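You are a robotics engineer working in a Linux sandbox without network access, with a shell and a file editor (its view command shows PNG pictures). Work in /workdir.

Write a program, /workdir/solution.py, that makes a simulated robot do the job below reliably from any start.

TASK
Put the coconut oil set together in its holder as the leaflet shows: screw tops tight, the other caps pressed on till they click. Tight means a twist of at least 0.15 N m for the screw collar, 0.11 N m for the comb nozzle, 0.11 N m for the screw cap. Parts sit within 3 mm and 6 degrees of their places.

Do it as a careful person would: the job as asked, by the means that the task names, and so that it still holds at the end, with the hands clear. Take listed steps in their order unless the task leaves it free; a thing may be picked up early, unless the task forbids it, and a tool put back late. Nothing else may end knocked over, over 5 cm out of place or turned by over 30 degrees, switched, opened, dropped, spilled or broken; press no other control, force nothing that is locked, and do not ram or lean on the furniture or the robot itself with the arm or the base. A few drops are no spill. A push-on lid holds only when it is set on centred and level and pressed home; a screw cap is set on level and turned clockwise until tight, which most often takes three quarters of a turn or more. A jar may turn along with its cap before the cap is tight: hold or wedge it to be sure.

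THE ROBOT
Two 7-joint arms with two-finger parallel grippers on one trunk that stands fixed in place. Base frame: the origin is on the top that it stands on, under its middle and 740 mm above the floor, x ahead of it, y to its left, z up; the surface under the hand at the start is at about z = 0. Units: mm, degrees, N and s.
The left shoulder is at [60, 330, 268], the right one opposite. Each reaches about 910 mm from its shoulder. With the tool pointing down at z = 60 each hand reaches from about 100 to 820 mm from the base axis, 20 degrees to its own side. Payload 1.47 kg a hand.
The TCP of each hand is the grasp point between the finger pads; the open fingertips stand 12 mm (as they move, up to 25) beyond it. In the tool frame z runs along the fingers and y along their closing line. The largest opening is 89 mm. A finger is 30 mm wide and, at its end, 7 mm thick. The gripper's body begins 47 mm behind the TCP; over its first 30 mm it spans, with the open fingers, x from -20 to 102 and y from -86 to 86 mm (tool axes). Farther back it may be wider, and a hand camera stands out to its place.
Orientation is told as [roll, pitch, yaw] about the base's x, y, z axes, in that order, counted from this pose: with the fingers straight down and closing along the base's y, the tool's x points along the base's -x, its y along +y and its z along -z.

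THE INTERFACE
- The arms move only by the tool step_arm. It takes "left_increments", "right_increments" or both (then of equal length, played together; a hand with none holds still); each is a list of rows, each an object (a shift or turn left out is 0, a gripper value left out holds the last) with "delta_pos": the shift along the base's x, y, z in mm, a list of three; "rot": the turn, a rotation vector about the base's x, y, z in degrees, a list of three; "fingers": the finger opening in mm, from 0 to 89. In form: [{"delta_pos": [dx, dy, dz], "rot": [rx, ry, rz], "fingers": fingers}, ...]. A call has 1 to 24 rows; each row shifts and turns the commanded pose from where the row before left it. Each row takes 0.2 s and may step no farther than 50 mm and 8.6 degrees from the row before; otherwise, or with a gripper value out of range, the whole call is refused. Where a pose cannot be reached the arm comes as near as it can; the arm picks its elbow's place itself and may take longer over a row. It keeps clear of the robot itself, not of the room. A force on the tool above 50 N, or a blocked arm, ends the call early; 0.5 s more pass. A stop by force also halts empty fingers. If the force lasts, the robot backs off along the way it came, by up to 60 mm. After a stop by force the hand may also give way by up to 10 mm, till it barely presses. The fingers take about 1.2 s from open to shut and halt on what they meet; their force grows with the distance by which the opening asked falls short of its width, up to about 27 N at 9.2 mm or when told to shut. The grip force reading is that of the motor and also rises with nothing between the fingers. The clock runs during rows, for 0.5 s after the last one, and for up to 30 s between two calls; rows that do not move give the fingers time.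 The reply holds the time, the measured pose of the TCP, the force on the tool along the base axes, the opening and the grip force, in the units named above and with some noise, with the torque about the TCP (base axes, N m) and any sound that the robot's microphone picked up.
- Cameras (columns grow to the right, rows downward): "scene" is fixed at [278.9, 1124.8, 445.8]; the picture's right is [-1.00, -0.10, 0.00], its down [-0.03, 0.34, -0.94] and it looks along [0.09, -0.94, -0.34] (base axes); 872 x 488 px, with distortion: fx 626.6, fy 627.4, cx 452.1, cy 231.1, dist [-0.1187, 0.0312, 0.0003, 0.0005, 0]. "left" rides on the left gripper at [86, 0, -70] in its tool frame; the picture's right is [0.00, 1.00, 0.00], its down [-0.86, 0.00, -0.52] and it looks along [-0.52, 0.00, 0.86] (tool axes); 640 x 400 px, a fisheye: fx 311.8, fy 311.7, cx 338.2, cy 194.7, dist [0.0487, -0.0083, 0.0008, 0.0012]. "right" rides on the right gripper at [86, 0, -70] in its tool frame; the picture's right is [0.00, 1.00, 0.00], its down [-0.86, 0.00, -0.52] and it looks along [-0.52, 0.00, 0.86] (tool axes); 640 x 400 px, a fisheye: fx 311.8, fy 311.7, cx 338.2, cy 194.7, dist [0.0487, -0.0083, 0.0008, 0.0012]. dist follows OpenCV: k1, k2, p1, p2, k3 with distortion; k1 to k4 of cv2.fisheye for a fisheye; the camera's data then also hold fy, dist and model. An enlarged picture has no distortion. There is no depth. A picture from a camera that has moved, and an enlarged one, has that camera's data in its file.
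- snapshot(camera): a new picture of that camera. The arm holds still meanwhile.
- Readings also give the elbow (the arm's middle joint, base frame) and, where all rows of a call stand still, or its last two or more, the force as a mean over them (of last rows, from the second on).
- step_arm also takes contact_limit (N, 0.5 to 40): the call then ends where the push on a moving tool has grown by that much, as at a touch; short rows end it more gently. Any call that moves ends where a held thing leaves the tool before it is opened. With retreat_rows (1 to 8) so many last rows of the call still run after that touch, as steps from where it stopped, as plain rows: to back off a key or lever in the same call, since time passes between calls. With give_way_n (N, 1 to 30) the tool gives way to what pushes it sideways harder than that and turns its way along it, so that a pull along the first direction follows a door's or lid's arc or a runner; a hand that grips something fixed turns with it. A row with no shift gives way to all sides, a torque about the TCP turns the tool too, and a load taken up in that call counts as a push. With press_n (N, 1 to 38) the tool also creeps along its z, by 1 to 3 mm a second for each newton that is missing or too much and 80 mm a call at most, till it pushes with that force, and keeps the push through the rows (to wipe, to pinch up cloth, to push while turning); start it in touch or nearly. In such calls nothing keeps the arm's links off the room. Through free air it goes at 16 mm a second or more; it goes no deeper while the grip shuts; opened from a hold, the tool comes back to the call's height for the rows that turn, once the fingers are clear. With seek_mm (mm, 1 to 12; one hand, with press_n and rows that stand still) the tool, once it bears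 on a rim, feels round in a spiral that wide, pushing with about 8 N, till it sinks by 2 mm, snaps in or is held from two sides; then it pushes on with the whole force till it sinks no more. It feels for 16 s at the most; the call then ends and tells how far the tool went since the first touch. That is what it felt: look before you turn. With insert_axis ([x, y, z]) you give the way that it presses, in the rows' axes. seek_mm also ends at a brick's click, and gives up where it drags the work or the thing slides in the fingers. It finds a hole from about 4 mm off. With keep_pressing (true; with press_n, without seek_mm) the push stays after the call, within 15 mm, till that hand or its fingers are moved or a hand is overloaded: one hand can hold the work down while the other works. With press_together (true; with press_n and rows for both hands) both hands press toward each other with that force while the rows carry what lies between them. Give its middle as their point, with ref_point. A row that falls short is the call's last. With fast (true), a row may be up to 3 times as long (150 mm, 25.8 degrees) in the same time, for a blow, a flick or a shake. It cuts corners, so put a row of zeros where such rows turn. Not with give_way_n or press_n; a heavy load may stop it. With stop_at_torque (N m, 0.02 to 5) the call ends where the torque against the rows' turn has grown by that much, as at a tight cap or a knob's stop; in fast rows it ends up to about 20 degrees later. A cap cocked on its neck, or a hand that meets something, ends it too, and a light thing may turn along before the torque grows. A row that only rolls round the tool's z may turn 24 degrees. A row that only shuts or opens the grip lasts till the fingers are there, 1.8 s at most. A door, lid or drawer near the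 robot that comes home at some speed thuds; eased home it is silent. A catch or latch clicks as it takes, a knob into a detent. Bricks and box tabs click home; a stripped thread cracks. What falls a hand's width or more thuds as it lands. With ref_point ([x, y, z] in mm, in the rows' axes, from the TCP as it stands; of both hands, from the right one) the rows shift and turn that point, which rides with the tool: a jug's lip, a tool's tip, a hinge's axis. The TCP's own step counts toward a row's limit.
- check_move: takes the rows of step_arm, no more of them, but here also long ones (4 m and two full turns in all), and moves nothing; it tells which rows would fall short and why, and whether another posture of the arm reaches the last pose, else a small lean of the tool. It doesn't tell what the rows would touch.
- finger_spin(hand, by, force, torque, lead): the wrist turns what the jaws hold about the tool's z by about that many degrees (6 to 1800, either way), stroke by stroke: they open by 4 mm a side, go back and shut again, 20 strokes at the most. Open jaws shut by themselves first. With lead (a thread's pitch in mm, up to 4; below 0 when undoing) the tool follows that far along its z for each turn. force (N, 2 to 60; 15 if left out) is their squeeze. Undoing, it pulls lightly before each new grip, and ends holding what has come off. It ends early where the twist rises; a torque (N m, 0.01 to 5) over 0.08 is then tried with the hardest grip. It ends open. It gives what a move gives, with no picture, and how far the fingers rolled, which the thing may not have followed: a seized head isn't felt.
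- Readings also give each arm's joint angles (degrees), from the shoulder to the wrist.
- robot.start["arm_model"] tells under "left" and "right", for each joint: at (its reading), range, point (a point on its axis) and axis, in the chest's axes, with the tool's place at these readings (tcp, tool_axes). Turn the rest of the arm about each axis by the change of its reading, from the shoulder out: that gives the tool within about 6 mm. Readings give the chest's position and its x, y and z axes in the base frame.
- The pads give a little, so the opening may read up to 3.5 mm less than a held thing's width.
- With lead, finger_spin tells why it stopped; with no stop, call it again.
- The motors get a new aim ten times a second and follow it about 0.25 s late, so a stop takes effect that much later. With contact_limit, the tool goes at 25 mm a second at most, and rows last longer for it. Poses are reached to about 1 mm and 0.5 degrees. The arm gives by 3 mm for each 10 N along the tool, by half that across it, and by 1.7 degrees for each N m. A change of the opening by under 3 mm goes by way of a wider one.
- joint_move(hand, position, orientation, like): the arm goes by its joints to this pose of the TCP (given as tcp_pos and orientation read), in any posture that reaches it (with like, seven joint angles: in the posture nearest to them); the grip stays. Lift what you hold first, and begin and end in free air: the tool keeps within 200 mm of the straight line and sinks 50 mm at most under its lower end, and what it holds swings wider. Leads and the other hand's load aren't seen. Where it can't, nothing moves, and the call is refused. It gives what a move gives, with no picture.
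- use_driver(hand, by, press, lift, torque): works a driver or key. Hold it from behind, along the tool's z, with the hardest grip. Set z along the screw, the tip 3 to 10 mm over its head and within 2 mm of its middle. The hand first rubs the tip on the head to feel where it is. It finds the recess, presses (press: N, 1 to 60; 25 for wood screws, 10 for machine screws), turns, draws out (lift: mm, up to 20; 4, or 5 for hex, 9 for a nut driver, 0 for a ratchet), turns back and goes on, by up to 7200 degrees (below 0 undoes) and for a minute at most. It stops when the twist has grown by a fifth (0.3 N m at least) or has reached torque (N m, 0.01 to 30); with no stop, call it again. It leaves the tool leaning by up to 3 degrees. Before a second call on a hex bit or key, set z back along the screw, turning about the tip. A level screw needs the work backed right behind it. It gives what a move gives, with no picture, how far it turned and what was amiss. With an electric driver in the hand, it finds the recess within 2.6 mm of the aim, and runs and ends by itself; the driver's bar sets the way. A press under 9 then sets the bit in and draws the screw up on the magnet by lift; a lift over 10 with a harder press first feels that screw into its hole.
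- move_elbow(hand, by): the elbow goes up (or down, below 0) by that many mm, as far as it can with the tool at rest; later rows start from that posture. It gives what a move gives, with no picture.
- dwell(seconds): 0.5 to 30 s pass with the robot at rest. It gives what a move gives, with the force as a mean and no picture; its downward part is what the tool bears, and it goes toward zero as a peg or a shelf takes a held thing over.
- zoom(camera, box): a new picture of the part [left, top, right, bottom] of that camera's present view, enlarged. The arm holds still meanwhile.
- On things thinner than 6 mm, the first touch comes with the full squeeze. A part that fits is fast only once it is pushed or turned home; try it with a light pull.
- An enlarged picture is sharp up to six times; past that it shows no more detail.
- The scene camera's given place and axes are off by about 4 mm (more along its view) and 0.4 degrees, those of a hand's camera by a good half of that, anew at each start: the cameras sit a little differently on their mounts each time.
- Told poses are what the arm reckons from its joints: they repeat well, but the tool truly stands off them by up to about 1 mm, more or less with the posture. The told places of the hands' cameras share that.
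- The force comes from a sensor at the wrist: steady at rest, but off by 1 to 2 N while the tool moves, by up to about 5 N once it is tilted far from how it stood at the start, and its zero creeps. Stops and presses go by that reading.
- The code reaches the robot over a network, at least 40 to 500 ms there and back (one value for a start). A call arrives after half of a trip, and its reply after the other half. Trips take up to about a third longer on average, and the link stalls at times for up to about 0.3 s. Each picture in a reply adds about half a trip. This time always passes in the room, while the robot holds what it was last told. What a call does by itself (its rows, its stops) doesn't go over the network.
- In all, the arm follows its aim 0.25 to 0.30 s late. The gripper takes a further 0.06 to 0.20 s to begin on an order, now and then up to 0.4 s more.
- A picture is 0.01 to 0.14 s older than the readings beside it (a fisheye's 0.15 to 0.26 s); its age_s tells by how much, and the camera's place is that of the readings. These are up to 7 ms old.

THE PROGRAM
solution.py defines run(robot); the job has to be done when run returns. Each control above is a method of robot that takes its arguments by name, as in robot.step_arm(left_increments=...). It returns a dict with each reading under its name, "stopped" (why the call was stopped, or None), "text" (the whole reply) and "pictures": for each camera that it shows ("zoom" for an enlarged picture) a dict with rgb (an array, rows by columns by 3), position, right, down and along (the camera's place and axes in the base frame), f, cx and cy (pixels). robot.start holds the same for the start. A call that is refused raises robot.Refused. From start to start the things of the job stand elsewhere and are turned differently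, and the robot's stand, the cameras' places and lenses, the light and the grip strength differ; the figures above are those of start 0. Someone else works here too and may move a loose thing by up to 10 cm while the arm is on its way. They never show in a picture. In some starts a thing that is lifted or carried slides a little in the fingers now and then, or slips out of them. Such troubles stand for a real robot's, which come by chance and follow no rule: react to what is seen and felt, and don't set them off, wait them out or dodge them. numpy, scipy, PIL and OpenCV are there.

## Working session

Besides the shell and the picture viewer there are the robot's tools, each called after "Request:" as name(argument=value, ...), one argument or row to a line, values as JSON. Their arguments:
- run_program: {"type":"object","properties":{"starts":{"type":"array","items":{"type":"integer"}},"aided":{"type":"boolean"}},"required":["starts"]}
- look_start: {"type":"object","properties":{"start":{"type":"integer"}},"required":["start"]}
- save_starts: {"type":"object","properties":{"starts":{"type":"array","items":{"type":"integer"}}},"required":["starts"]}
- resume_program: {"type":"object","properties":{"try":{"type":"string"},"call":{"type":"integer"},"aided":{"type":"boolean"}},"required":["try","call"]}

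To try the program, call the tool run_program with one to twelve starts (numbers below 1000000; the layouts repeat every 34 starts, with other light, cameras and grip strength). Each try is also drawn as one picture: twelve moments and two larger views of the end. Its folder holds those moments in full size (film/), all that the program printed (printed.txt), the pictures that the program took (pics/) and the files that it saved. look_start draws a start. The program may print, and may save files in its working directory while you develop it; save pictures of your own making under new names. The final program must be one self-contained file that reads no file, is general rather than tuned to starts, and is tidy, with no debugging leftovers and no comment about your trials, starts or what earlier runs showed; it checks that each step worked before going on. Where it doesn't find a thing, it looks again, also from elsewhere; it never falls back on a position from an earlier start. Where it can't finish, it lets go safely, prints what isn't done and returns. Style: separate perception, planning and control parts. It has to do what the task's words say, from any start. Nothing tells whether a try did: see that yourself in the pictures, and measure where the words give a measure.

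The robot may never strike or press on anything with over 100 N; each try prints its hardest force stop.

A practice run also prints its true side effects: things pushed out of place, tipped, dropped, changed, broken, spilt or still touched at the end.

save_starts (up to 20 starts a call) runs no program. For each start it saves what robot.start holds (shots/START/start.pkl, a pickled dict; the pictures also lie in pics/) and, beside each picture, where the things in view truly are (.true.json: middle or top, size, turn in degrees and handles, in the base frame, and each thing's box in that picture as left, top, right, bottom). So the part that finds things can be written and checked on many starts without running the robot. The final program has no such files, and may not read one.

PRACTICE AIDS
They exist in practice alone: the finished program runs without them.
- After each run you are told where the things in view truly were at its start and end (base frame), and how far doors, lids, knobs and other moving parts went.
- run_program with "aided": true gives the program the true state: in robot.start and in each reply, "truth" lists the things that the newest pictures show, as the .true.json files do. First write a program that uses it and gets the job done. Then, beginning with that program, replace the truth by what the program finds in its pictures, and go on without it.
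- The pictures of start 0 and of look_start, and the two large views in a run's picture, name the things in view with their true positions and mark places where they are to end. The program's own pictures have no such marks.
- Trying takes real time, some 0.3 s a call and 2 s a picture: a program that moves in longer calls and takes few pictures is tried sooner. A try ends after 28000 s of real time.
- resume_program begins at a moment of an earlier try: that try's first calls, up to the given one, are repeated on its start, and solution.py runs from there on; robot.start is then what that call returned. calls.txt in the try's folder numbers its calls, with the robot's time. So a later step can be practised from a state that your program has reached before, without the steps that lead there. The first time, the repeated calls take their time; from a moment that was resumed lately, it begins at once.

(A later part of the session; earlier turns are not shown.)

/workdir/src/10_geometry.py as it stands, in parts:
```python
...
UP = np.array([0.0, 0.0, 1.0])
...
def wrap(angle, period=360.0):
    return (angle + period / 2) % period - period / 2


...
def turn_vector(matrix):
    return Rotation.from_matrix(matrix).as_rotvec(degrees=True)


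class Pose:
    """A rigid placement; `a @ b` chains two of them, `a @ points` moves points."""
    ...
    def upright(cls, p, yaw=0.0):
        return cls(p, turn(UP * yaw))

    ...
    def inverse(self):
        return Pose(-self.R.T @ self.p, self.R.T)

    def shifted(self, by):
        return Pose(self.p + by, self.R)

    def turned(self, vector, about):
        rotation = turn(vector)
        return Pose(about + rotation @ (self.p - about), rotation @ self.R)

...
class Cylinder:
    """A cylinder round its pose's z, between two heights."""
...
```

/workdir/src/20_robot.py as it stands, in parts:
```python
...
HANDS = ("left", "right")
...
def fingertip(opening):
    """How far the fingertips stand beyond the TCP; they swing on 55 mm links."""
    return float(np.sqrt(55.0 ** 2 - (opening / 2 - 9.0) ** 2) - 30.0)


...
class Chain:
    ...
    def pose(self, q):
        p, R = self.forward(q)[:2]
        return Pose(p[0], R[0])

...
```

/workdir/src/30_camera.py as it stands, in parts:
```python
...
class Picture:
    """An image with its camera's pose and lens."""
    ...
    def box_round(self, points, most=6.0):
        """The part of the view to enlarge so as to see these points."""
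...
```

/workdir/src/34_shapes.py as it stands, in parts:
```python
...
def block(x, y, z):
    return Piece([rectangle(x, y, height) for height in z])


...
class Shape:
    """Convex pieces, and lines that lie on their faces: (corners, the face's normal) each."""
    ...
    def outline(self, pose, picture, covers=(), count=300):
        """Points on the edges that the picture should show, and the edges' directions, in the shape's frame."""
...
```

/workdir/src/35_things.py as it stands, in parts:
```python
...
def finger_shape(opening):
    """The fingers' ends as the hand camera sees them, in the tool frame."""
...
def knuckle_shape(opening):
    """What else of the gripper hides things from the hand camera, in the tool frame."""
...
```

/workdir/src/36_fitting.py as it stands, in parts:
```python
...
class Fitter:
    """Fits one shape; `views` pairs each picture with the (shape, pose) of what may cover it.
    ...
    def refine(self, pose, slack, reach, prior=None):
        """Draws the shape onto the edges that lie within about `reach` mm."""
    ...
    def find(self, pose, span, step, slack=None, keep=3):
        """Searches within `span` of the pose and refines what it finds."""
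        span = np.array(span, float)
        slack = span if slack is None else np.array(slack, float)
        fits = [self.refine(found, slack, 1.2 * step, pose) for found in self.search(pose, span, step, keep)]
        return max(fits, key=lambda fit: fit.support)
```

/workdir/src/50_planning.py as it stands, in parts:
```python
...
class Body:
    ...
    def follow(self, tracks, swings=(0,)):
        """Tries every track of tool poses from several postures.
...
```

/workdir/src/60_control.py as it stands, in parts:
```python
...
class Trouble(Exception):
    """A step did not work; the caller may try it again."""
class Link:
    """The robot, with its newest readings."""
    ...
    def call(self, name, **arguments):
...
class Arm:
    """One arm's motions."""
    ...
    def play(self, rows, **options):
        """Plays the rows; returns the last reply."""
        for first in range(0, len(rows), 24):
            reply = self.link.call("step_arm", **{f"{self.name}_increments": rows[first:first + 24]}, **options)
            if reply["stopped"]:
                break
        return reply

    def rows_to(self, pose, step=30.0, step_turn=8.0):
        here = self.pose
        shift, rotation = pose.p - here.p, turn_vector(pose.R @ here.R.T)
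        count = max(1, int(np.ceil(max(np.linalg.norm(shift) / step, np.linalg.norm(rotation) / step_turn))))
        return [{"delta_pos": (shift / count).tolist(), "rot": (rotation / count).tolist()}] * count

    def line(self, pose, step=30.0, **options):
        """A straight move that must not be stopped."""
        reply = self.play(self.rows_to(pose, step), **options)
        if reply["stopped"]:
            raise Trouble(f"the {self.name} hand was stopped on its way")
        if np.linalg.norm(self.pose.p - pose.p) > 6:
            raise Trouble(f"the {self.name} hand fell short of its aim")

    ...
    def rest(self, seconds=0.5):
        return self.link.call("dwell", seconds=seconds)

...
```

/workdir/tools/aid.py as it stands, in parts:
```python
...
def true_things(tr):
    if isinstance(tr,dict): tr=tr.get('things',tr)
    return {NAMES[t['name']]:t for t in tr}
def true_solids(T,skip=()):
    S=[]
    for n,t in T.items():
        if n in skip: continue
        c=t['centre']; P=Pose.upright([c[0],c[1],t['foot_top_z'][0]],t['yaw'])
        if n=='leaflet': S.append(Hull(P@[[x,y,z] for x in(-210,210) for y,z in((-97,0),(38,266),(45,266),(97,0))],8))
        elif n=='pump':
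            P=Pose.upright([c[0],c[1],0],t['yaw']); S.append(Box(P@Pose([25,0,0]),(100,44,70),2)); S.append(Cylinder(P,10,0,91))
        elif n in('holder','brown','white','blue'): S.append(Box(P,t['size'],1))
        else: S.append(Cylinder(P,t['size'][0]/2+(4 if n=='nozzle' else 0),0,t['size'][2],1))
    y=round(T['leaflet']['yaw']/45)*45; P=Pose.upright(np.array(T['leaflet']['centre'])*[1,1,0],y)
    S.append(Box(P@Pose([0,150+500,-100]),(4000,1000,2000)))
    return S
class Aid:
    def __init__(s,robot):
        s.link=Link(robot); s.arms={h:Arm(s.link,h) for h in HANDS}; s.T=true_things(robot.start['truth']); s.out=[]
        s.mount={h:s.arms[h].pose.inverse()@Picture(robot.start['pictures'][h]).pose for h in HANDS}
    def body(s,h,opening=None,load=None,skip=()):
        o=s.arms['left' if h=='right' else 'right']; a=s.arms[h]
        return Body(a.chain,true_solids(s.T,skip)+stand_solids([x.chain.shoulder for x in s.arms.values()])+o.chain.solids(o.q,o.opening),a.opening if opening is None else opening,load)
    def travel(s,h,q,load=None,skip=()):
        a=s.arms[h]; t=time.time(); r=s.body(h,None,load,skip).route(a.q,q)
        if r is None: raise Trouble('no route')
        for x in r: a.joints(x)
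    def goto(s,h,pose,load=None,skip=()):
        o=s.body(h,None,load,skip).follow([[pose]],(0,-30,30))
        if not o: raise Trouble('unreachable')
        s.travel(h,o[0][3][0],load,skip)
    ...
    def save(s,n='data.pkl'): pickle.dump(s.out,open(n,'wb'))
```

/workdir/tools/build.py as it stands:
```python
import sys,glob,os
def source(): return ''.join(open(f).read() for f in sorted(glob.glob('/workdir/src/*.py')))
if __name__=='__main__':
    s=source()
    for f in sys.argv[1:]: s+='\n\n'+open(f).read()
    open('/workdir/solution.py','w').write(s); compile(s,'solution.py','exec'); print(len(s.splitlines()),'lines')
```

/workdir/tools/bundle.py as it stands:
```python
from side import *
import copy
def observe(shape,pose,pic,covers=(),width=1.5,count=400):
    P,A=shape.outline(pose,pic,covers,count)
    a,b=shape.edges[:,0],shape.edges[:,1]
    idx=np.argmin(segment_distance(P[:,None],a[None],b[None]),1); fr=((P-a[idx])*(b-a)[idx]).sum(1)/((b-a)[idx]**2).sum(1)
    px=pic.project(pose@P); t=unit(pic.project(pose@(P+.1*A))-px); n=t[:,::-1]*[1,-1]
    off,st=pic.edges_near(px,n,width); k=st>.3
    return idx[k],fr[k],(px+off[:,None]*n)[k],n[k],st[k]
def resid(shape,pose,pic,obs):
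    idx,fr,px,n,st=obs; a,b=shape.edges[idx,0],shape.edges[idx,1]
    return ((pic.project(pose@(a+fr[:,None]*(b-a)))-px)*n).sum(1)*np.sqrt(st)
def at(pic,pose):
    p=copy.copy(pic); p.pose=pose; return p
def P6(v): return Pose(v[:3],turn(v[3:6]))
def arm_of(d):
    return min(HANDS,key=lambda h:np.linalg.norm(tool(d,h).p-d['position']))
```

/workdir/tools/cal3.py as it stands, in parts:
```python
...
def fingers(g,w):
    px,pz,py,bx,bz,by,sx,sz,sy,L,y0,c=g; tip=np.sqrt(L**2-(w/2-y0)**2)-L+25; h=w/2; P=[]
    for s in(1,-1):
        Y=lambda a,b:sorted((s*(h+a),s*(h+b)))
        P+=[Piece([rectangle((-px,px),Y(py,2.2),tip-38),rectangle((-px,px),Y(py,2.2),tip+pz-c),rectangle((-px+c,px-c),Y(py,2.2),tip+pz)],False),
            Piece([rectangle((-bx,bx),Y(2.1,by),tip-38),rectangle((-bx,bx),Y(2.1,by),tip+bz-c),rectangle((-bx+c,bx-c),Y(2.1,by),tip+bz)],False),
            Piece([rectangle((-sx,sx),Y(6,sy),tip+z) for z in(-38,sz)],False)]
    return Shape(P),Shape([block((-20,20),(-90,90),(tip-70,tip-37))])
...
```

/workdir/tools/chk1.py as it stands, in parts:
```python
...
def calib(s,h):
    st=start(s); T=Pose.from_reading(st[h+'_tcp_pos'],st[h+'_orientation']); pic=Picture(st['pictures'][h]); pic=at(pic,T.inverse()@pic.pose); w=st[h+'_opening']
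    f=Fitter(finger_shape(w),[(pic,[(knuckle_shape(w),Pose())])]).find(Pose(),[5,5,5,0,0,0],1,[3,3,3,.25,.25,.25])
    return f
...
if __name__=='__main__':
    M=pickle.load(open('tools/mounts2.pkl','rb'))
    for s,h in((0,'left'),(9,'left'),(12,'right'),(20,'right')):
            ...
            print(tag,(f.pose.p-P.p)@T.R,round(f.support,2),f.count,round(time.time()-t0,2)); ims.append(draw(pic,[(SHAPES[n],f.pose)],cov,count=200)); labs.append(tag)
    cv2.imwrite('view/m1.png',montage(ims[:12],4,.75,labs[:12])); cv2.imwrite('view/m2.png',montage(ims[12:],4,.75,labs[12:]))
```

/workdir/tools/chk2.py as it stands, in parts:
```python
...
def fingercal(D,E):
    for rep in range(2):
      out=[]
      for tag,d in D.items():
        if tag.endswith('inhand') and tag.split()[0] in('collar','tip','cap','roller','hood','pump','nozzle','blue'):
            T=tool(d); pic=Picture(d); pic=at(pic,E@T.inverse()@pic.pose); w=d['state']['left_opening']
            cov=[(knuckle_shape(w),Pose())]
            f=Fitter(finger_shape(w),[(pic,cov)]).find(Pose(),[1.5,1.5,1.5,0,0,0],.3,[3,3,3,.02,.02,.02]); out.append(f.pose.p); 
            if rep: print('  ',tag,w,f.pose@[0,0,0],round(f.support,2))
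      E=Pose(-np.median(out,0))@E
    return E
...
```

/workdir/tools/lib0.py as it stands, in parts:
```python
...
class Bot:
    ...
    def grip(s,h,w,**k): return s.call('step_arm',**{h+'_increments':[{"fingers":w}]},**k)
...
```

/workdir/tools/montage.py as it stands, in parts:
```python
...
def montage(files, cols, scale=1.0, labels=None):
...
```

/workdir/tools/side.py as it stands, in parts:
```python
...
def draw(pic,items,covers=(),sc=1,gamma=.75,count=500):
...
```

```bash
cd /workdir && cat > src/62_eye.py <<'E'


class Eye:
    """A hand's camera; its true place on the hand is found from the sight of the fingers."""

    def __init__(self, link, arm):
        self.link, self.arm, self.lens = link, arm, link.state["pictures"][arm.name]
        self.told = self.mount = arm.pose.inverse() @ Picture(self.lens).pose

    def picture(self, data):
        picture = Picture(data)
        picture.pose = picture.pose @ self.told.inverse() @ self.mount
        return picture

    def glance(self):
        return self.picture(self.link.call("snapshot", camera=self.arm.name)["pictures"][self.arm.name])

    def look(self, points):
        """An enlarged picture of these points."""
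        box = Picture(self.lens, self.arm.pose @ self.mount).box_round(points)
        return self.picture(self.link.call("zoom", camera=self.arm.name, box=box)["pictures"]["zoom"])

    def covers(self):
        tool, opening = self.arm.pose, round(self.arm.opening, 1)
        return [(finger_shape(opening), tool), (knuckle_shape(opening), tool)]

    def calibrate(self):
        self.arm.fingers(50)
        self.arm.rest()
        (fingers, tool), knuckles = self.covers()
        picture = self.look(tool @ block((-12, 20), (-44, 44), (-5, 30)).rings.reshape(-1, 3))
        fit = Fitter(fingers, [(picture, [knuckles])], tool.R).find(tool, (6, 6, 6, 0, 0, 0), 0.8, (4, 4, 4, 0.15, 0.15, 0.15))
        if fit.support < 0.45:
            raise Trouble(f"the {self.arm.name} camera does not show its fingers")
        self.mount = fit.pose.inverse() @ tool @ self.mount
        return fit
E
cat > tools/lab.py <<'E'
GR={'collar':(27,3),'button':(16,3),'tip':(13,3),'cap':(23,8),'nozzle':(27,4),'blue':(28,36),'white':(36,55),'brown':(42,48),'pump':(12,64),'roller':(15,8),'hood':(26,12)}
np.set_printoptions(precision=2,suppress=True,linewidth=200)
class Lab(Aid):
    def __init__(s,robot,file=None):
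        s.link=Link(robot); s.out=[]; s.times={}; call=s.link.call; s.n=0; s.tag=''
        def timed(name,**k):
            t=time.time(); r=call(name,**k); s.times.setdefault(name,[]).append(time.time()-t); s.n+=1
            for c,d in r.get('pictures',{}).items(): s.keep(d,f'{len(s.out)} {s.tag}')
            return r
        s.link.call=timed
        if file:
            m=pickle.load(open(file,'rb')); now=s.link.state; s.link.state=m['start']; s.n=m['n']
        s.first=s.link.state
        s.arms={h:Arm(s.link,h) for h in HANDS}; s.T=true_things(s.link.state['truth']); s.eyes={h:Eye(s.link,s.arms[h]) for h in HANDS}
        s.P={n:Pose.upright([*t['centre'][:2],t['foot_top_z'][0]],t['yaw']) for n,t in s.T.items()}
        s.P['nozzle']=s.P['nozzle']@Pose([-3.5,0,0])
        s.h='left' if s.P['holder'].p[1]>0 else 'right'; s.a=s.arms[s.h]; s.e=s.eyes[s.h]; s.held=None; s.grip=None
        if file:
            s.link.state=now; s.e.mount=Pose(*m['mount']); s.P={n:Pose(*v) for n,v in m['P'].items()}; s.T=m['T']; s.held=m['held']; s.grip=m['grip'] and Pose(*m['grip'])
    def mark(s,name):
        print('== mark',name,'call',s.n)
        pickle.dump(dict(start=s.first,n=s.n,mount=(s.e.mount.p,s.e.mount.R),P={n:(v.p,v.R) for n,v in s.P.items()},T=s.T,held=s.held,grip=s.grip and (s.grip.p,s.grip.R)),open(f'mark_{name}.pkl','wb'))
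    def keep(s,d,tag):
        d=Aid.keep(s,d,tag); d['mount']=(s.e.told.inverse()@s.e.mount).p,(s.e.told.inverse()@s.e.mount).R
        d['P']={n:(v.p,v.R) for n,v in s.P.items()}; d['held']=s.held; d['grip']=s.grip and (s.grip.p,s.grip.R); return d
    def end(s):
        s.save(); print({k:(len(v),round(np.mean(v),2)) for k,v in s.times.items()})
    def setpose(s,n,P):
        s.P[n]=P; t=s.T[n]; t['centre']=list(P.p); t['yaw']=P.yaw; t['foot_top_z']=[P.p[2],P.p[2]+t['size'][2]]
        if n=='pump' and 'block' not in s.T: pass
    def begin(s):
        o='left' if s.h=='right' else 'right'
        s.goto(o,Pose.tool([200,-330 if o=='right' else 330,420],0))
        s.tag='fingers'; f=s.e.calibrate(); print('cal',f.support,(s.e.told.inverse()@s.e.mount).p,turn_vector((s.e.told.inverse()@s.e.mount).R))
    def say(s,r,what=''):
        h=s.h; print('   ',what,'| stop',r['stopped'],'| p',s.a.pose.p,'o',r[h+'_orientation'],'F',r[h+'_ft_force'],'M',r[h+'_wrist_torque'],'w',r[h+'_opening'],r[h+'_grip_force'])
        keys=[k for k in r if not k.startswith(('left_','right_','chest')) and k not in('text','pictures','truth','time','stopped')]
        if keys: print('        ',{k:r[k] for k in keys})
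    def pick(s,n,yaws=None,g=None):
        w,tz=GR[n]; tz=tz if g is None else g; a=s.a; P=s.P[n]; z=tz+fingertip(w); top=SHAPES[n].corners[:,2].max()
        yaws=yaws if yaws is not None else [P.yaw+k*90 for k in range(4)] if n in POCKETS else [P.yaw,P.yaw+180] if n=='nozzle' else range(0,360,15)
        up=top-tz+22
        tr=[[Pose.tool(P.p+UP*(z+dz),y) for dz in (up,up/2,0)] for y in yaws]
        o=s.body(s.h,w+14,skip=[n]).follow(tr,(0,-30,30,-60,60)); T=tr[o[0][2]]
        a.fingers(w+14); s.travel(s.h,o[0][3][0]); s.tag=n+' hover'
        pic=s.e.look(Cylinder(P,w*.6+6,-3 if n!='pump' else 55,top+3).outline())
        cov=s.e.covers()+([(Shape([block((-30,30),(-30,30),(0,58))]),P)] if n=='pump' else [])
        f=Fitter(SHAPES[n],[(pic,cov)],T[0].R).find(P,[4,4,0,0,0,0],.7,[4,4,0,0,0,2*(n in POCKETS)]); print(n,'hover',(f.pose.p-P.p)@T[0].R,round(f.support,2))
        s.P[n]=f.pose; G=T[2].turned(UP*wrap(f.pose.yaw-P.yaw),T[2].p).shifted(f.pose.p-P.p)
        a.line(G.shifted(UP*up*.7)); a.line(G,15,contact_limit=8); r=a.fingers(0); s.say(r,'grip')
        s.grip=a.pose.inverse()@f.pose; s.held=n; s.grip.p[1]=0
        a.line(G.shifted(UP*(70 if n=='pump' else 45)))
    def load(s):
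        if not s.held: return None
        c=SHAPES[s.held].corners; r=np.hypot(c[:,0],c[:,1]).max()
        return np.c_[s.grip@[[0,0,z] for z in np.linspace(r*.5,c[:,2].max()-r*.5,4)],[r]*4]
    def carry(s,target,hover,yaws=None,extra=0):
        """target: pose of the held part's foot"""
        n=s.held; yaws=yaws if yaws is not None else [target.yaw+k*90 for k in range(4)] if n in POCKETS else range(0,360,15)
        tr=[[(Pose.upright(target.p+UP*dz,y)@s.grip.inverse()) for dz in (hover,hover/2,0)] for y in yaws]
        skip=[n,'pump'] if n in('collar','button','hood') else [n]
        o=s.body(s.h,skip=skip+s.near(target)).follow(tr,(0,-30,30,-60,60))
        s.travel(s.h,o[0][3][0],s.load(),[n]); return o[0][2]
    def near(s,P): return [m for m,v in s.P.items() if np.linalg.norm((v.p-P.p)[:2])<8 and m!='holder']
    def aim(s,onto,spot,covers=(),shape=None,zslack=1.):
        n=s.held; a=s.a; s.tag=n+' aim'; H=a.pose@s.grip; sh=SHAPES[n]; r=np.abs(sh.corners[:,:2]).max()+5
        pts=np.vstack([H@sh.corners,Cylinder(Pose(spot),r+4,-15,3).outline()])
        pic=s.e.look(np.vstack([pts+4,pts-4]))
        f=Fitter(sh,[(pic,s.e.covers())],a.pose.R).find(H,[3,1,0,0,0,0],.6,[3,1,1,1,2,1*(n in POCKETS)])
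        d=a.pose.inverse()@f.pose; print(n,'in hand',d.p-s.grip.p,turn_vector(d.R@s.grip.R.T),round(f.support,2),f.count); s.grip=d
        P=s.P[onto]; g=Fitter(shape or SHAPES[onto],[(pic,s.e.covers()+[(sh,f.pose)]+list(covers))],a.pose.R).find(P,[3,3,0,0,0,0],.6,[3,3,zslack,0,0,1*(onto in POCKETS or onto=='holder')])
        print(onto,'target',(g.pose.p-P.p)@a.pose.R,round(wrap(g.pose.yaw-P.yaw),2),round(g.support,2),g.count); s.P[onto]=g.pose
        return g.pose
    def miss(s,target): return (s.a.pose@s.grip).p-target.p
    def release(s,up=60):
        n=s.held; s.setpose(n,Pose.upright((s.a.pose@s.grip).p,(s.a.pose@s.grip).yaw)); s.a.fingers(GR[n][0]+12); s.held=None; s.a.line(s.a.pose.shifted(UP*up))
E
cat > tools/exp.py <<'E'
def run(robot):
    L=Lab(robot); a=L.a
    try:
        L.begin()
        for n in ('brown','white','blue'):
            L.pick(n)
            H=L.P['holder']; k=L.carry(H@Pose([POCKETS[n][0],0,32]),25)
            H=L.aim('holder',H@[POCKETS[n][0],0,32],[(SHAPES[m],L.P[m]) for m in POCKETS if m!=n])
            tgt=H@Pose.upright([POCKETS[n][0],0,32],90*k); G=tgt@L.grip.inverse()
            if n=='brown':
                for ax in (0,1):
                    p0=a.pose.p; tr=[]
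                    for d in [.3]*5+[-.3]*8:
                        a.play([{'delta_pos':(np.eye(3)[ax]*d).tolist()}]); tr.append(a.pose.p-p0)
                    print(np.array(tr).T)
            a.line(G.shifted(UP*12)); print(' miss',L.miss(tgt)); a.line(G.shifted(UP*7),5); print(' miss',L.miss(tgt)); a.line(G.shifted(UP*2),5); print(' miss',L.miss(tgt))
            r=a.play(a.rows_to(G.shifted(-UP*27),3),contact_limit=5); L.say(r,'down'); print(' miss',L.miss(tgt)); L.say(a.rest(),'rest')
            if L.miss(tgt)[2]>-20:
                r=a.play([{}]*2,press_n=10,seek_mm=4); L.say(r,'seek'); print(r['text']); print(' miss',L.miss(tgt))
            L.release(); L.mark(n)
    finally: L.end()
E
python3 tools/build.py tools/aid.py tools/lab.py tools/exp.py
```

```text
1080 lines
```

Request:
run_program(
  starts=[0,14],
  aided=true,
)

```text
start 0: the program ran to its end; ended at 116 s after 80 calls; force stops 0; side effects: none; picture: runs/015_start0/film.png
truly, at the start (base frame, mm): marble bottle holder middle [350.0, 353.0, 16.0], turned -78.0 degrees; brown square bottle middle [632.0, 436.0, 44.0], turned -8.0 degrees; white square bottle middle [549.0, 400.0, 49.0], turned -24.0 degrees; blue square bottle middle [715.0, 381.0, 36.0], turned -52.0 degrees; pump middle [231.0, 40.0, 50.0], turned -135.0 degrees; screw collar middle [479.0, 229.0, 10.0], turned 60.0 degrees; pump button middle [82.0, -117.0, 8.0], turned -97.0 degrees; pump hood middle [174.0, -106.0, 17.0], turned -167.0 degrees; comb nozzle middle [239.0, 120.0, 36.0], turned -149.0 degrees; tip cap middle [523.0, 298.0, 8.0], turned 78.0 degrees; roller ball insert middle [456.0, 84.0, 10.0], turned -85.0 degrees; screw cap middle [328.0, 186.0, 15.0], turned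 116.0 degrees; leaflet middle [528.0, -46.0, 133.0], turned -132.0 degrees
truly, at the end (base frame, mm): marble bottle holder middle [350.0, 353.0, 16.0], turned -78.0 degrees; brown square bottle middle [334.0, 434.0, 52.0], turned 11.0 degrees; white square bottle middle [351.0, 353.0, 57.0], turned 11.0 degrees; blue square bottle middle [367.0, 276.0, 44.0], turned -169.0 degrees; pump middle [231.0, 40.0, 50.0], turned -135.0 degrees; screw collar middle [479.0, 229.0, 10.0], turned 60.0 degrees; pump button middle [82.0, -117.0, 8.0], turned -97.0 degrees; pump hood middle [174.0, -106.0, 17.0], turned -167.0 degrees; comb nozzle middle [239.0, 120.0, 36.0], turned -149.0 degrees; tip cap middle [523.0, 298.0, 8.0], turned 78.0 degrees; roller ball insert middle [456.0, 84.0, 10.0], turned -85.0 degrees; screw cap middle [328.0, 186.0, 15.0], turned 116.0 degrees; leaflet middle [528.0, -46.0, 133.0], turned -132.0 degrees
210.0], 'the left tool went since the first touch': [-1.0, -1.9, -22.9], 'stopped in row 2 (left hand)': 'it sank and bears again, or is held from two sides; the commanded pose is now the measured one'}
time: 88.9
left_tcp_pos: [350.0, 353.2, 87.4]
left_orientation: [-0.1, -0.1, -168.7]
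left_ft_force: [-0.8, -0.3, 0.7]
left_mean force: [-1.32, -4.1, 5.51]
left_wrist_torque: [0.09, 0.01, 0.01]
left_opening: 36.1
left_grip_force: 27.0
left_joint angles: [-4.8, -20.4, 0.3, 163.3, 0.1, 37.1, 6.7]
left_elbow: [6.9, 325.1, 561.2]
right_tcp_pos: [200.3, -330.2, 420.0]
right_orientation: [0.1, 0.2, -179.9]
right_ft_force: [0.2, 0.0, 0.1]
right_mean force: [0.14, -0.09, 0.01]
right_wrist_torque: [0.0, 0.04, -0.01]
right_opening: 88.8
right_grip_force: 0.1
right_joint angles: [-0.2, -58.9, 0.1, 126.5, 0.0, 112.2, -0.2]
right_elbow: [-164.0, -329.1, 464.1]
left joints allow a turn about the tool's z of: [230.0, -210.0]
the left tool went since the first touch: [-1.0, -1.9, -22.9]
chest position: [0.1, -0.1, 268.2]
chest axes: [[1.0, 0.0, 0.0], [0.0, 1.0, 0.0], [0.0, 0.0, 1.0]]
stopped in row 2 (left hand): it sank and bears again, or is held from two sides; the commanded pose is now the measured one
 miss [ -0.08  -1.64 -25.05]
== mark white call 64
blue hover [-1.53 -1.05 -0.  ] 0.58
    grip | stop None | p [712.9 381.1  59.8] o [0.1, 0.0, -142.1] F [-0.3, -0.5, 0.3] M [0.07, -0.05, 0.01] w 28.1 26.9
         {"left joints allow a turn about the tool's z of": [230.0, -160.0]}
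blue in hand [ 1.11 -0.32 -0.9 ] [-0.46 -0.85 -0.23] 0.49 241
holder target [ 0.33 -1.48  1.03] 0.15 0.9 58
 miss [ 0.43 -0.18 11.74]
 miss [0.11 0.29 7.56]
 miss [-0.17  0.14  2.25]
    down | stop stopped in row 10 (left hand): the force on the tool changed by as much as was asked; the commanded pose now lies on the row's line, as far along as the tool got | p [366.  279.6  68.2] o [-0.2, 1.0, 101.4] F [-0.1, -0.6, 0.6] M [0.08, 0.04, 0.01] w 28.1 27.0
         {"left joints allow a turn about the tool's z of": [110.0, -290.0], 'stopped in row 10 (left hand)': "the force on the tool changed by as much as was asked; the commanded pose now lies on the row's line, as far along as the tool got"}
 miss [  0.61  -0.5  -22.75]
    rest | stop None | p [366.1 279.6  68.2] o [-0.2, 1.0, 101.4] F [-0.1, -0.4, 0.4] M [0.07, 0.01, 0.01] w 28.1 27.3
== mark blue call 80
{'joint_move': (8, np.float64(6.34)), 'step_arm': (61, np.float64(3.64)), 'dwell': (4, np.float64(3.5)), 'zoom': (7, np.float64(2.53))}

start 14: the program ran to its end; ended at 102 s after 80 calls; force stops 0; side effects: none; picture: runs/015_start14/film.png
truly, at the start (base frame, mm): marble bottle holder middle [321.0, -446.0, 16.0], turned 108.0 degrees; brown square bottle middle [492.0, -255.0, 44.0], turned 90.0 degrees; white square bottle middle [302.0, -43.0, 49.0], turned 60.0 degrees; blue square bottle middle [281.0, 35.0, 36.0], turned -1.0 degrees; pump middle [526.0, -335.0, 50.0], turned -45.0 degrees; screw collar middle [453.0, -143.0, 10.0], turned -32.0 degrees; pump button middle [290.0, -202.0, 8.0], turned -38.0 degrees; pump hood middle [496.0, -607.0, 17.0], turned 150.0 degrees; comb nozzle middle [217.0, -16.0, 36.0], turned 131.0 degrees; tip cap middle [342.0,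 -131.0, 8.0], turned -40.0 degrees; roller ball insert middle [281.0, -108.0, 10.0], turned -87.0 degrees; screw cap middle [489.0, -428.0, 15.0], turned -112.0 degrees; leaflet middle [626.0, -98.0, 133.0], turned -47.0 degrees
truly, at the end (base frame, mm): marble bottle holder middle [321.0, -446.0, 16.0], turned 108.0 degrees; brown square bottle middle [347.0, -525.0, 52.0], turned -72.0 degrees; white square bottle middle [322.0, -446.0, 57.0], turned 17.0 degrees; blue square bottle middle [298.0, -372.0, 44.0], turned -162.0 degrees; pump middle [526.0, -335.0, 50.0], turned -45.0 degrees; screw collar middle [453.0, -143.0, 10.0], turned -32.0 degrees; pump button middle [290.0, -202.0, 8.0], turned -38.0 degrees; pump hood middle [496.0, -607.0, 17.0], turned 150.0 degrees; comb nozzle middle [217.0, -16.0, 36.0], turned 131.0 degrees; tip cap middle [342.0, -131.0, 8.0], turned -40.0 degrees; roller ball insert middle [281.0, -108.0, 10.0], turned -87.0 degrees; screw cap middle [489.0, -428.0, 15.0], turned -112.0 degrees; leaflet middle [626.0, -98.0, 133.0], turned -47.0 degrees
 target [ 0.73 -0.58  0.14] 0.01 0.96 55
 miss [ 0.16  0.37 12.58]
 miss [0.25 0.13 6.08]
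 miss [ 0.13 -0.23  3.06]
    down | stop stopped in row 3 (right hand): the force on the tool changed by as much as was asked; the commanded pose now lies on the row's line, as far along as the tool got | p [ 297.9 -372.6   89.7] o [0.1, 0.9, 107.3] F [-0.2, 0.3, -1.0] M [0.08, 0.04, 0.01] w 27.9 27.1
         {"right joints allow a turn about the tool's z of": [150.0, -280.0], 'stopped in row 3 (right hand)': "the force on the tool changed by as much as was asked; the commanded pose now lies on the row's line, as far along as the tool got"}
 miss [-0.2   0.07 -2.04]
    rest | stop None | p [ 298.1 -372.6   89.9] o [0.1, 0.9, 107.3] F [-0.7, 0.7, -0.8] M [0.05, 0.01, 0.02] w 27.9 27.1
    seek | stop stopped in row 2 (right hand): it sank and bears again, or is held from two sides; the commanded pose is now the measured one | p [ 297.9 -371.    68.5] o [-0.1, 1.6, 107.5] F [-0.6, -1.3, 0.8] M [0.01, -0.03, 0.02] w 27.9 27.7
         {"right joints allow a turn about the tool's z of": [130.0, -280.0], 'the right tool went since the first touch': [-0.3, 1.7, 0.3], 'stopped in row 2 (right hand)': 'it sank and bears again, or is held from two sides; the commanded pose is now the measured one'}
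time: 99.7
left_tcp_pos: [199.8, 330.6, 420.1]
left_orientation: [0.0, 0.1, 179.8]
left_ft_force: [0.0, 0.2, -0.3]
left_mean force: [-0.13, -0.02, -0.01]
left_wrist_torque: [-0.03, 0.0, -0.01]
left_opening: 88.8
left_grip_force: 0.0
left_joint angles: [0.0, -58.9, -0.1, 126.5, 0.0, 112.3, -0.2]
left_elbow: [-163.9, 330.0, 464.0]
right_tcp_pos: [297.9, -371.0, 68.5]
right_orientation: [-0.1, 1.6, 107.5]
right_ft_force: [-0.6, -1.3, 0.8]
right_mean force: [-1.51, 0.99, 5.22]
right_wrist_torque: [0.01, -0.03, 0.02]
right_opening: 27.9
right_grip_force: 27.7
right_joint angles: [-10.3, -29.7, 1.7, 174.3, -0.9, 34.6, 64.4]
right_elbow: [-38.0, -311.0, 548.8]
right joints allow a turn about the tool's z of: [130.0, -280.0]
the right tool went since the first touch: [-0.3, 1.7, 0.3]
chest position: [0.0, 0.2, 267.9]
chest axes: [[1.0, 0.0, 0.0], [0.0, 1.0, 0.0], [0.0, 0.0, 1.0]]
stopped in row 2 (right hand): it sank and bears again, or is held from two sides; the commanded pose is now the measured one
 miss [  0.21   1.04 -23.25]
== mark blue call 80
{'joint_move': (8, np.float64(6.79)), 'step_arm': (61, np.float64(3.12)), 'dwell': (4, np.float64(2.61)), 'zoom': (7, np.float64(2.27))}
```

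```bash
cd /workdir; cat runs/015_start0/printed.txt | cut -c1-260
```

```text
cal 0.6892464178553802 [ 1.05  0.92 -4.14] [ 0.01 -0.03  0.01]
brown hover [-2.09 -0.88 -0.  ] 0.58
    grip | stop None | p [630.2 436.5  71.4] o [0.0, 0.3, 172.3] F [-0.1, -0.2, 0.0] M [0.03, -0.02, 0.0] w 42.1 26.8
         {"left joints allow a turn about the tool's z of": [190.0, -220.0]}
brown in hand [ 0.55 -0.59 -0.44] [-0.44  0.25 -0.28] 0.64 250
holder target [-0.71 -0.92 -0.81] -0.52 0.97 68
[[ 0.   0.7  1.   1.   2.   1.7  1.8  0.8  0.8  0.8 -0.4 -0.2 -0.2]
 [ 0.   0.2  0.4  0.4  0.5  0.5  0.5  0.1  0.1  0.1  0.1  0.2  0.2]
 [ 0.  -0.6 -0.3 -0.4  0.2 -0.2 -0.2  0.1 -0.2 -0.2 -0.7  0.1  0. ]]
[[ 0.  -0.4 -0.4 -0.4  0.  -0.2 -0.2 -0.2 -0.3 -0.3 -0.3 -0.3 -0.3]
 [ 0.   0.9  0.8  0.8  1.8  1.6  1.6  0.6  0.7  0.7 -0.5 -0.4 -0.4]
 [ 0.  -0.2 -0.2 -0.2  0.  -0.4 -0.4  0.2  0.2  0.2 -0.4 -0.3 -0.3]]
 miss [-0.52 -0.69 11.93]
 miss [0.85 0.09 7.04]
 miss [-0.25  0.18  2.03]
    down | stop stopped in row 10 (left hand): the force on the tool changed by as much as was asked; the commanded pose now lies on the row's line, as far along as the tool got | p [332.8 433.4  79.5] o [-0.1, 0.0, -169.1] F [-0.4, -0.2, 0.3] M [0.03, 0.0, 0.
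         {"left joints allow a turn about the tool's z of": [210.0, -230.0], 'stopped in row 10 (left hand)': "the force on the tool changed by as much as was asked; the commanded pose now lies on the row's line, as far along as the tool got"}
 miss [ -0.13  -0.26 -24.27]
    rest | stop None | p [332.9 433.1  79.6] o [-0.4, 0.1, -169.0] F [-0.1, -1.6, 0.6] M [-0.06, -0.05, 0.01] w 42.1 26.5
== mark brown call 47
white hover [-1.83 -0.48 -0.  ] 0.69
    grip | stop None | p [548.5 400.7  79.4] o [0.3, 0.1, 156.2] F [-0.2, -0.4, 0.2] M [0.07, -0.03, 0.0] w 36.1 27.4
         {"left joints allow a turn about the tool's z of": [150.0, -250.0]}
white in hand [ 0.45  0.09 -0.06] [-0.14  0.5   0.04] 0.5 247
holder target [ 0.25 -0.92 -0.31] -0.09 0.91 59
 miss [-0.35  0.48 12.36]
 miss [-0.19 -0.04  6.66]
 miss [0.32 0.56 1.95]
    down | stop stopped in row 4 (left hand): the force on the tool changed by as much as was asked; the commanded pose now lies on the row's line, as far along as the tool got | p [351.  354.8 110.4] o [0.4, -0.1, -168.7] F [-0.2, -0.9, -0.1] M [0.06, 0.03, 0
         {"left joints allow a turn about the tool's z of": [230.0, -220.0], 'stopped in row 4 (left hand)': "the force on the tool changed by as much as was asked; the commanded pose now lies on the row's line, as far along as the tool got"}
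 miss [ 1.05 -0.72 -2.05]
    rest | stop None | p [351.  354.8 110.4] o [0.4, -0.2, -168.7] F [-0.3, -0.8, -0.2] M [0.06, 0.02, 0.01] w 36.1 27.7
    seek | stop stopped in row 2 (left hand): it sank and bears again, or is held from two sides; the commanded pose is now the measured one | p [350.  353.2  87.4] o [-0.1, -0.1, -168.7] F [-0.8, -0.3, 0.7] M [0.09, 0.01, 0.01] w 36.1 27.0
         {"left joints allow a turn about the tool's z of": [230.0, -210.0], 'the left tool went since the first touch': [-1.0, -1.9, -22.9], 'stopped in row 2 (left hand)': 'it sank and bears again, or is held from two sides; the commanded pose is now the mea
time: 88.9
left_tcp_pos: [350.0, 353.2, 87.4]
left_orientation: [-0.1, -0.1, -168.7]
left_ft_force: [-0.8, -0.3, 0.7]
left_mean force: [-1.32, -4.1, 5.51]
left_wrist_torque: [0.09, 0.01, 0.01]
left_opening: 36.1
left_grip_force: 27.0
left_joint angles: [-4.8, -20.4, 0.3, 163.3, 0.1, 37.1, 6.7]
left_elbow: [6.9, 325.1, 561.2]
right_tcp_pos: [200.3, -330.2, 420.0]
right_orientation: [0.1, 0.2, -179.9]
right_ft_force: [0.2, 0.0, 0.1]
right_mean force: [0.14, -0.09, 0.01]
right_wrist_torque: [0.0, 0.04, -0.01]
right_opening: 88.8
right_grip_force: 0.1
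right_joint angles: [-0.2, -58.9, 0.1, 126.5, 0.0, 112.2, -0.2]
right_elbow: [-164.0, -329.1, 464.1]
left joints allow a turn about the tool's z of: [230.0, -210.0]
the left tool went since the first touch: [-1.0, -1.9, -22.9]
chest position: [0.1, -0.1, 268.2]
chest axes: [[1.0, 0.0, 0.0], [0.0, 1.0, 0.0], [0.0, 0.0, 1.0]]
stopped in row 2 (left hand): it sank and bears again, or is held from two sides; the commanded pose is now the measured one
 miss [ -0.08  -1.64 -25.05]
== mark white call 64
blue hover [-1.53 -1.05 -0.  ] 0.58
    grip | stop None | p [712.9 381.1  59.8] o [0.1, 0.0, -142.1] F [-0.3, -0.5, 0.3] M [0.07, -0.05, 0.01] w 28.1 26.9
         {"left joints allow a turn about the tool's z of": [230.0, -160.0]}
blue in hand [ 1.11 -0.32 -0.9 ] [-0.46 -0.85 -0.23] 0.49 241
holder target [ 0.33 -1.48  1.03] 0.15 0.9 58
 miss [ 0.43 -0.18 11.74]
 miss [0.11 0.29 7.56]
 miss [-0.17  0.14  2.25]
    down | stop stopped in row 10 (left hand): the force on the tool changed by as much as was asked; the commanded pose now lies on the row's line, as far along as the tool got | p [366.  279.6  68.2] o [-0.2, 1.0, 101.4] F [-0.1, -0.6, 0.6] M [0.08, 0.04, 0.
         {"left joints allow a turn about the tool's z of": [110.0, -290.0], 'stopped in row 10 (left hand)': "the force on the tool changed by as much as was asked; the commanded pose now lies on the row's line, as far along as the tool got"}
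 miss [  0.61  -0.5  -22.75]
    rest | stop None | p [366.1 279.6  68.2] o [-0.2, 1.0, 101.4] F [-0.1, -0.4, 0.4] M [0.07, 0.01, 0.01] w 28.1 27.3
== mark blue call 80
{'joint_move': (8, np.float64(6.34)), 'step_arm': (61, np.float64(3.64)), 'dwell': (4, np.float64(3.5)), 'zoom': (7, np.float64(2.53))}
```

```bash
cd /workdir && cat > /tmp/t.py <<'E'
import sys; sys.path.insert(0,'tools')
from chk1 import *
M=pickle.load(open('tools/mounts2.pkl','rb')); ims=[]
for run,tag in (('014_start0','fingers 55'),('014_start0','fingers 41'),('014_start0','fingers 89'),('015_start0','0 fingers')):
    d=load(run)[tag]; T=tool(d); pic=Picture(d); m=T.inverse()@pic.pose; pic=at(pic,m); w=d['state']['left_opening']
    cov=[(knuckle_shape(w),Pose())]; F=Fitter(finger_shape(w),[(pic,cov)])
    f=F.find(Pose(),(6,6,6,0,0,0),.8,(4,4,4,.15,.15,.15)); good=m@(m@P6(M[0])).inverse()
    g=F.refine(good,(4,4,4,.15,.15,.15),.5)
    print(tag,w,m.p,f.pose@[0,0,10],f.support,good@[0,0,10],g.pose@[0,0,10],g.support)
    if tag!='fingers 89': ims.append(draw(pic,[(finger_shape(w),f.pose),(finger_shape(w),good)],cov,1.4 if '0' in tag[0] else 2.5)[100:700,:900] if '0' in tag[0] else draw(pic,[(finger_shape(w),f.pose),(finger_shape(w),good)],cov,2.5)[350:950,350:1250])
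cv2.imwrite('view/m1.png',montage(ims,2))
E
python3 /tmp/t.py
```

```text
fingers 55 54.7 [ 85.59  -0.45 -69.52] [-1.9  -1.84 13.37] 0.6631578369985472 [-2.04 -1.82 13.48] [-1.91 -1.84 13.39] 0.6402713087076125
fingers 41 40.7 [ 85.59  -0.45 -69.52] [-1.83 -1.87 13.24] 0.6613744739519102 [-2.04 -1.82 13.48] [-1.83 -1.87 13.26] 0.6460245603969641
fingers 89 88.8 [ 85.6   -0.45 -69.42] [-1.45 -1.54 13.  ] 0.5567296694215744 [-2.04 -1.82 13.48] [-2.01 -1.97 13.72] 0.5545543438246688
0 fingers 49.9 [ 86.2   0.4 -69.5] [-1.37 -0.99 14.  ] 0.6892464178554154 [-2.03 -1.82 13.49] [-1.48 -1.   14.13] 0.6700997414395136
```

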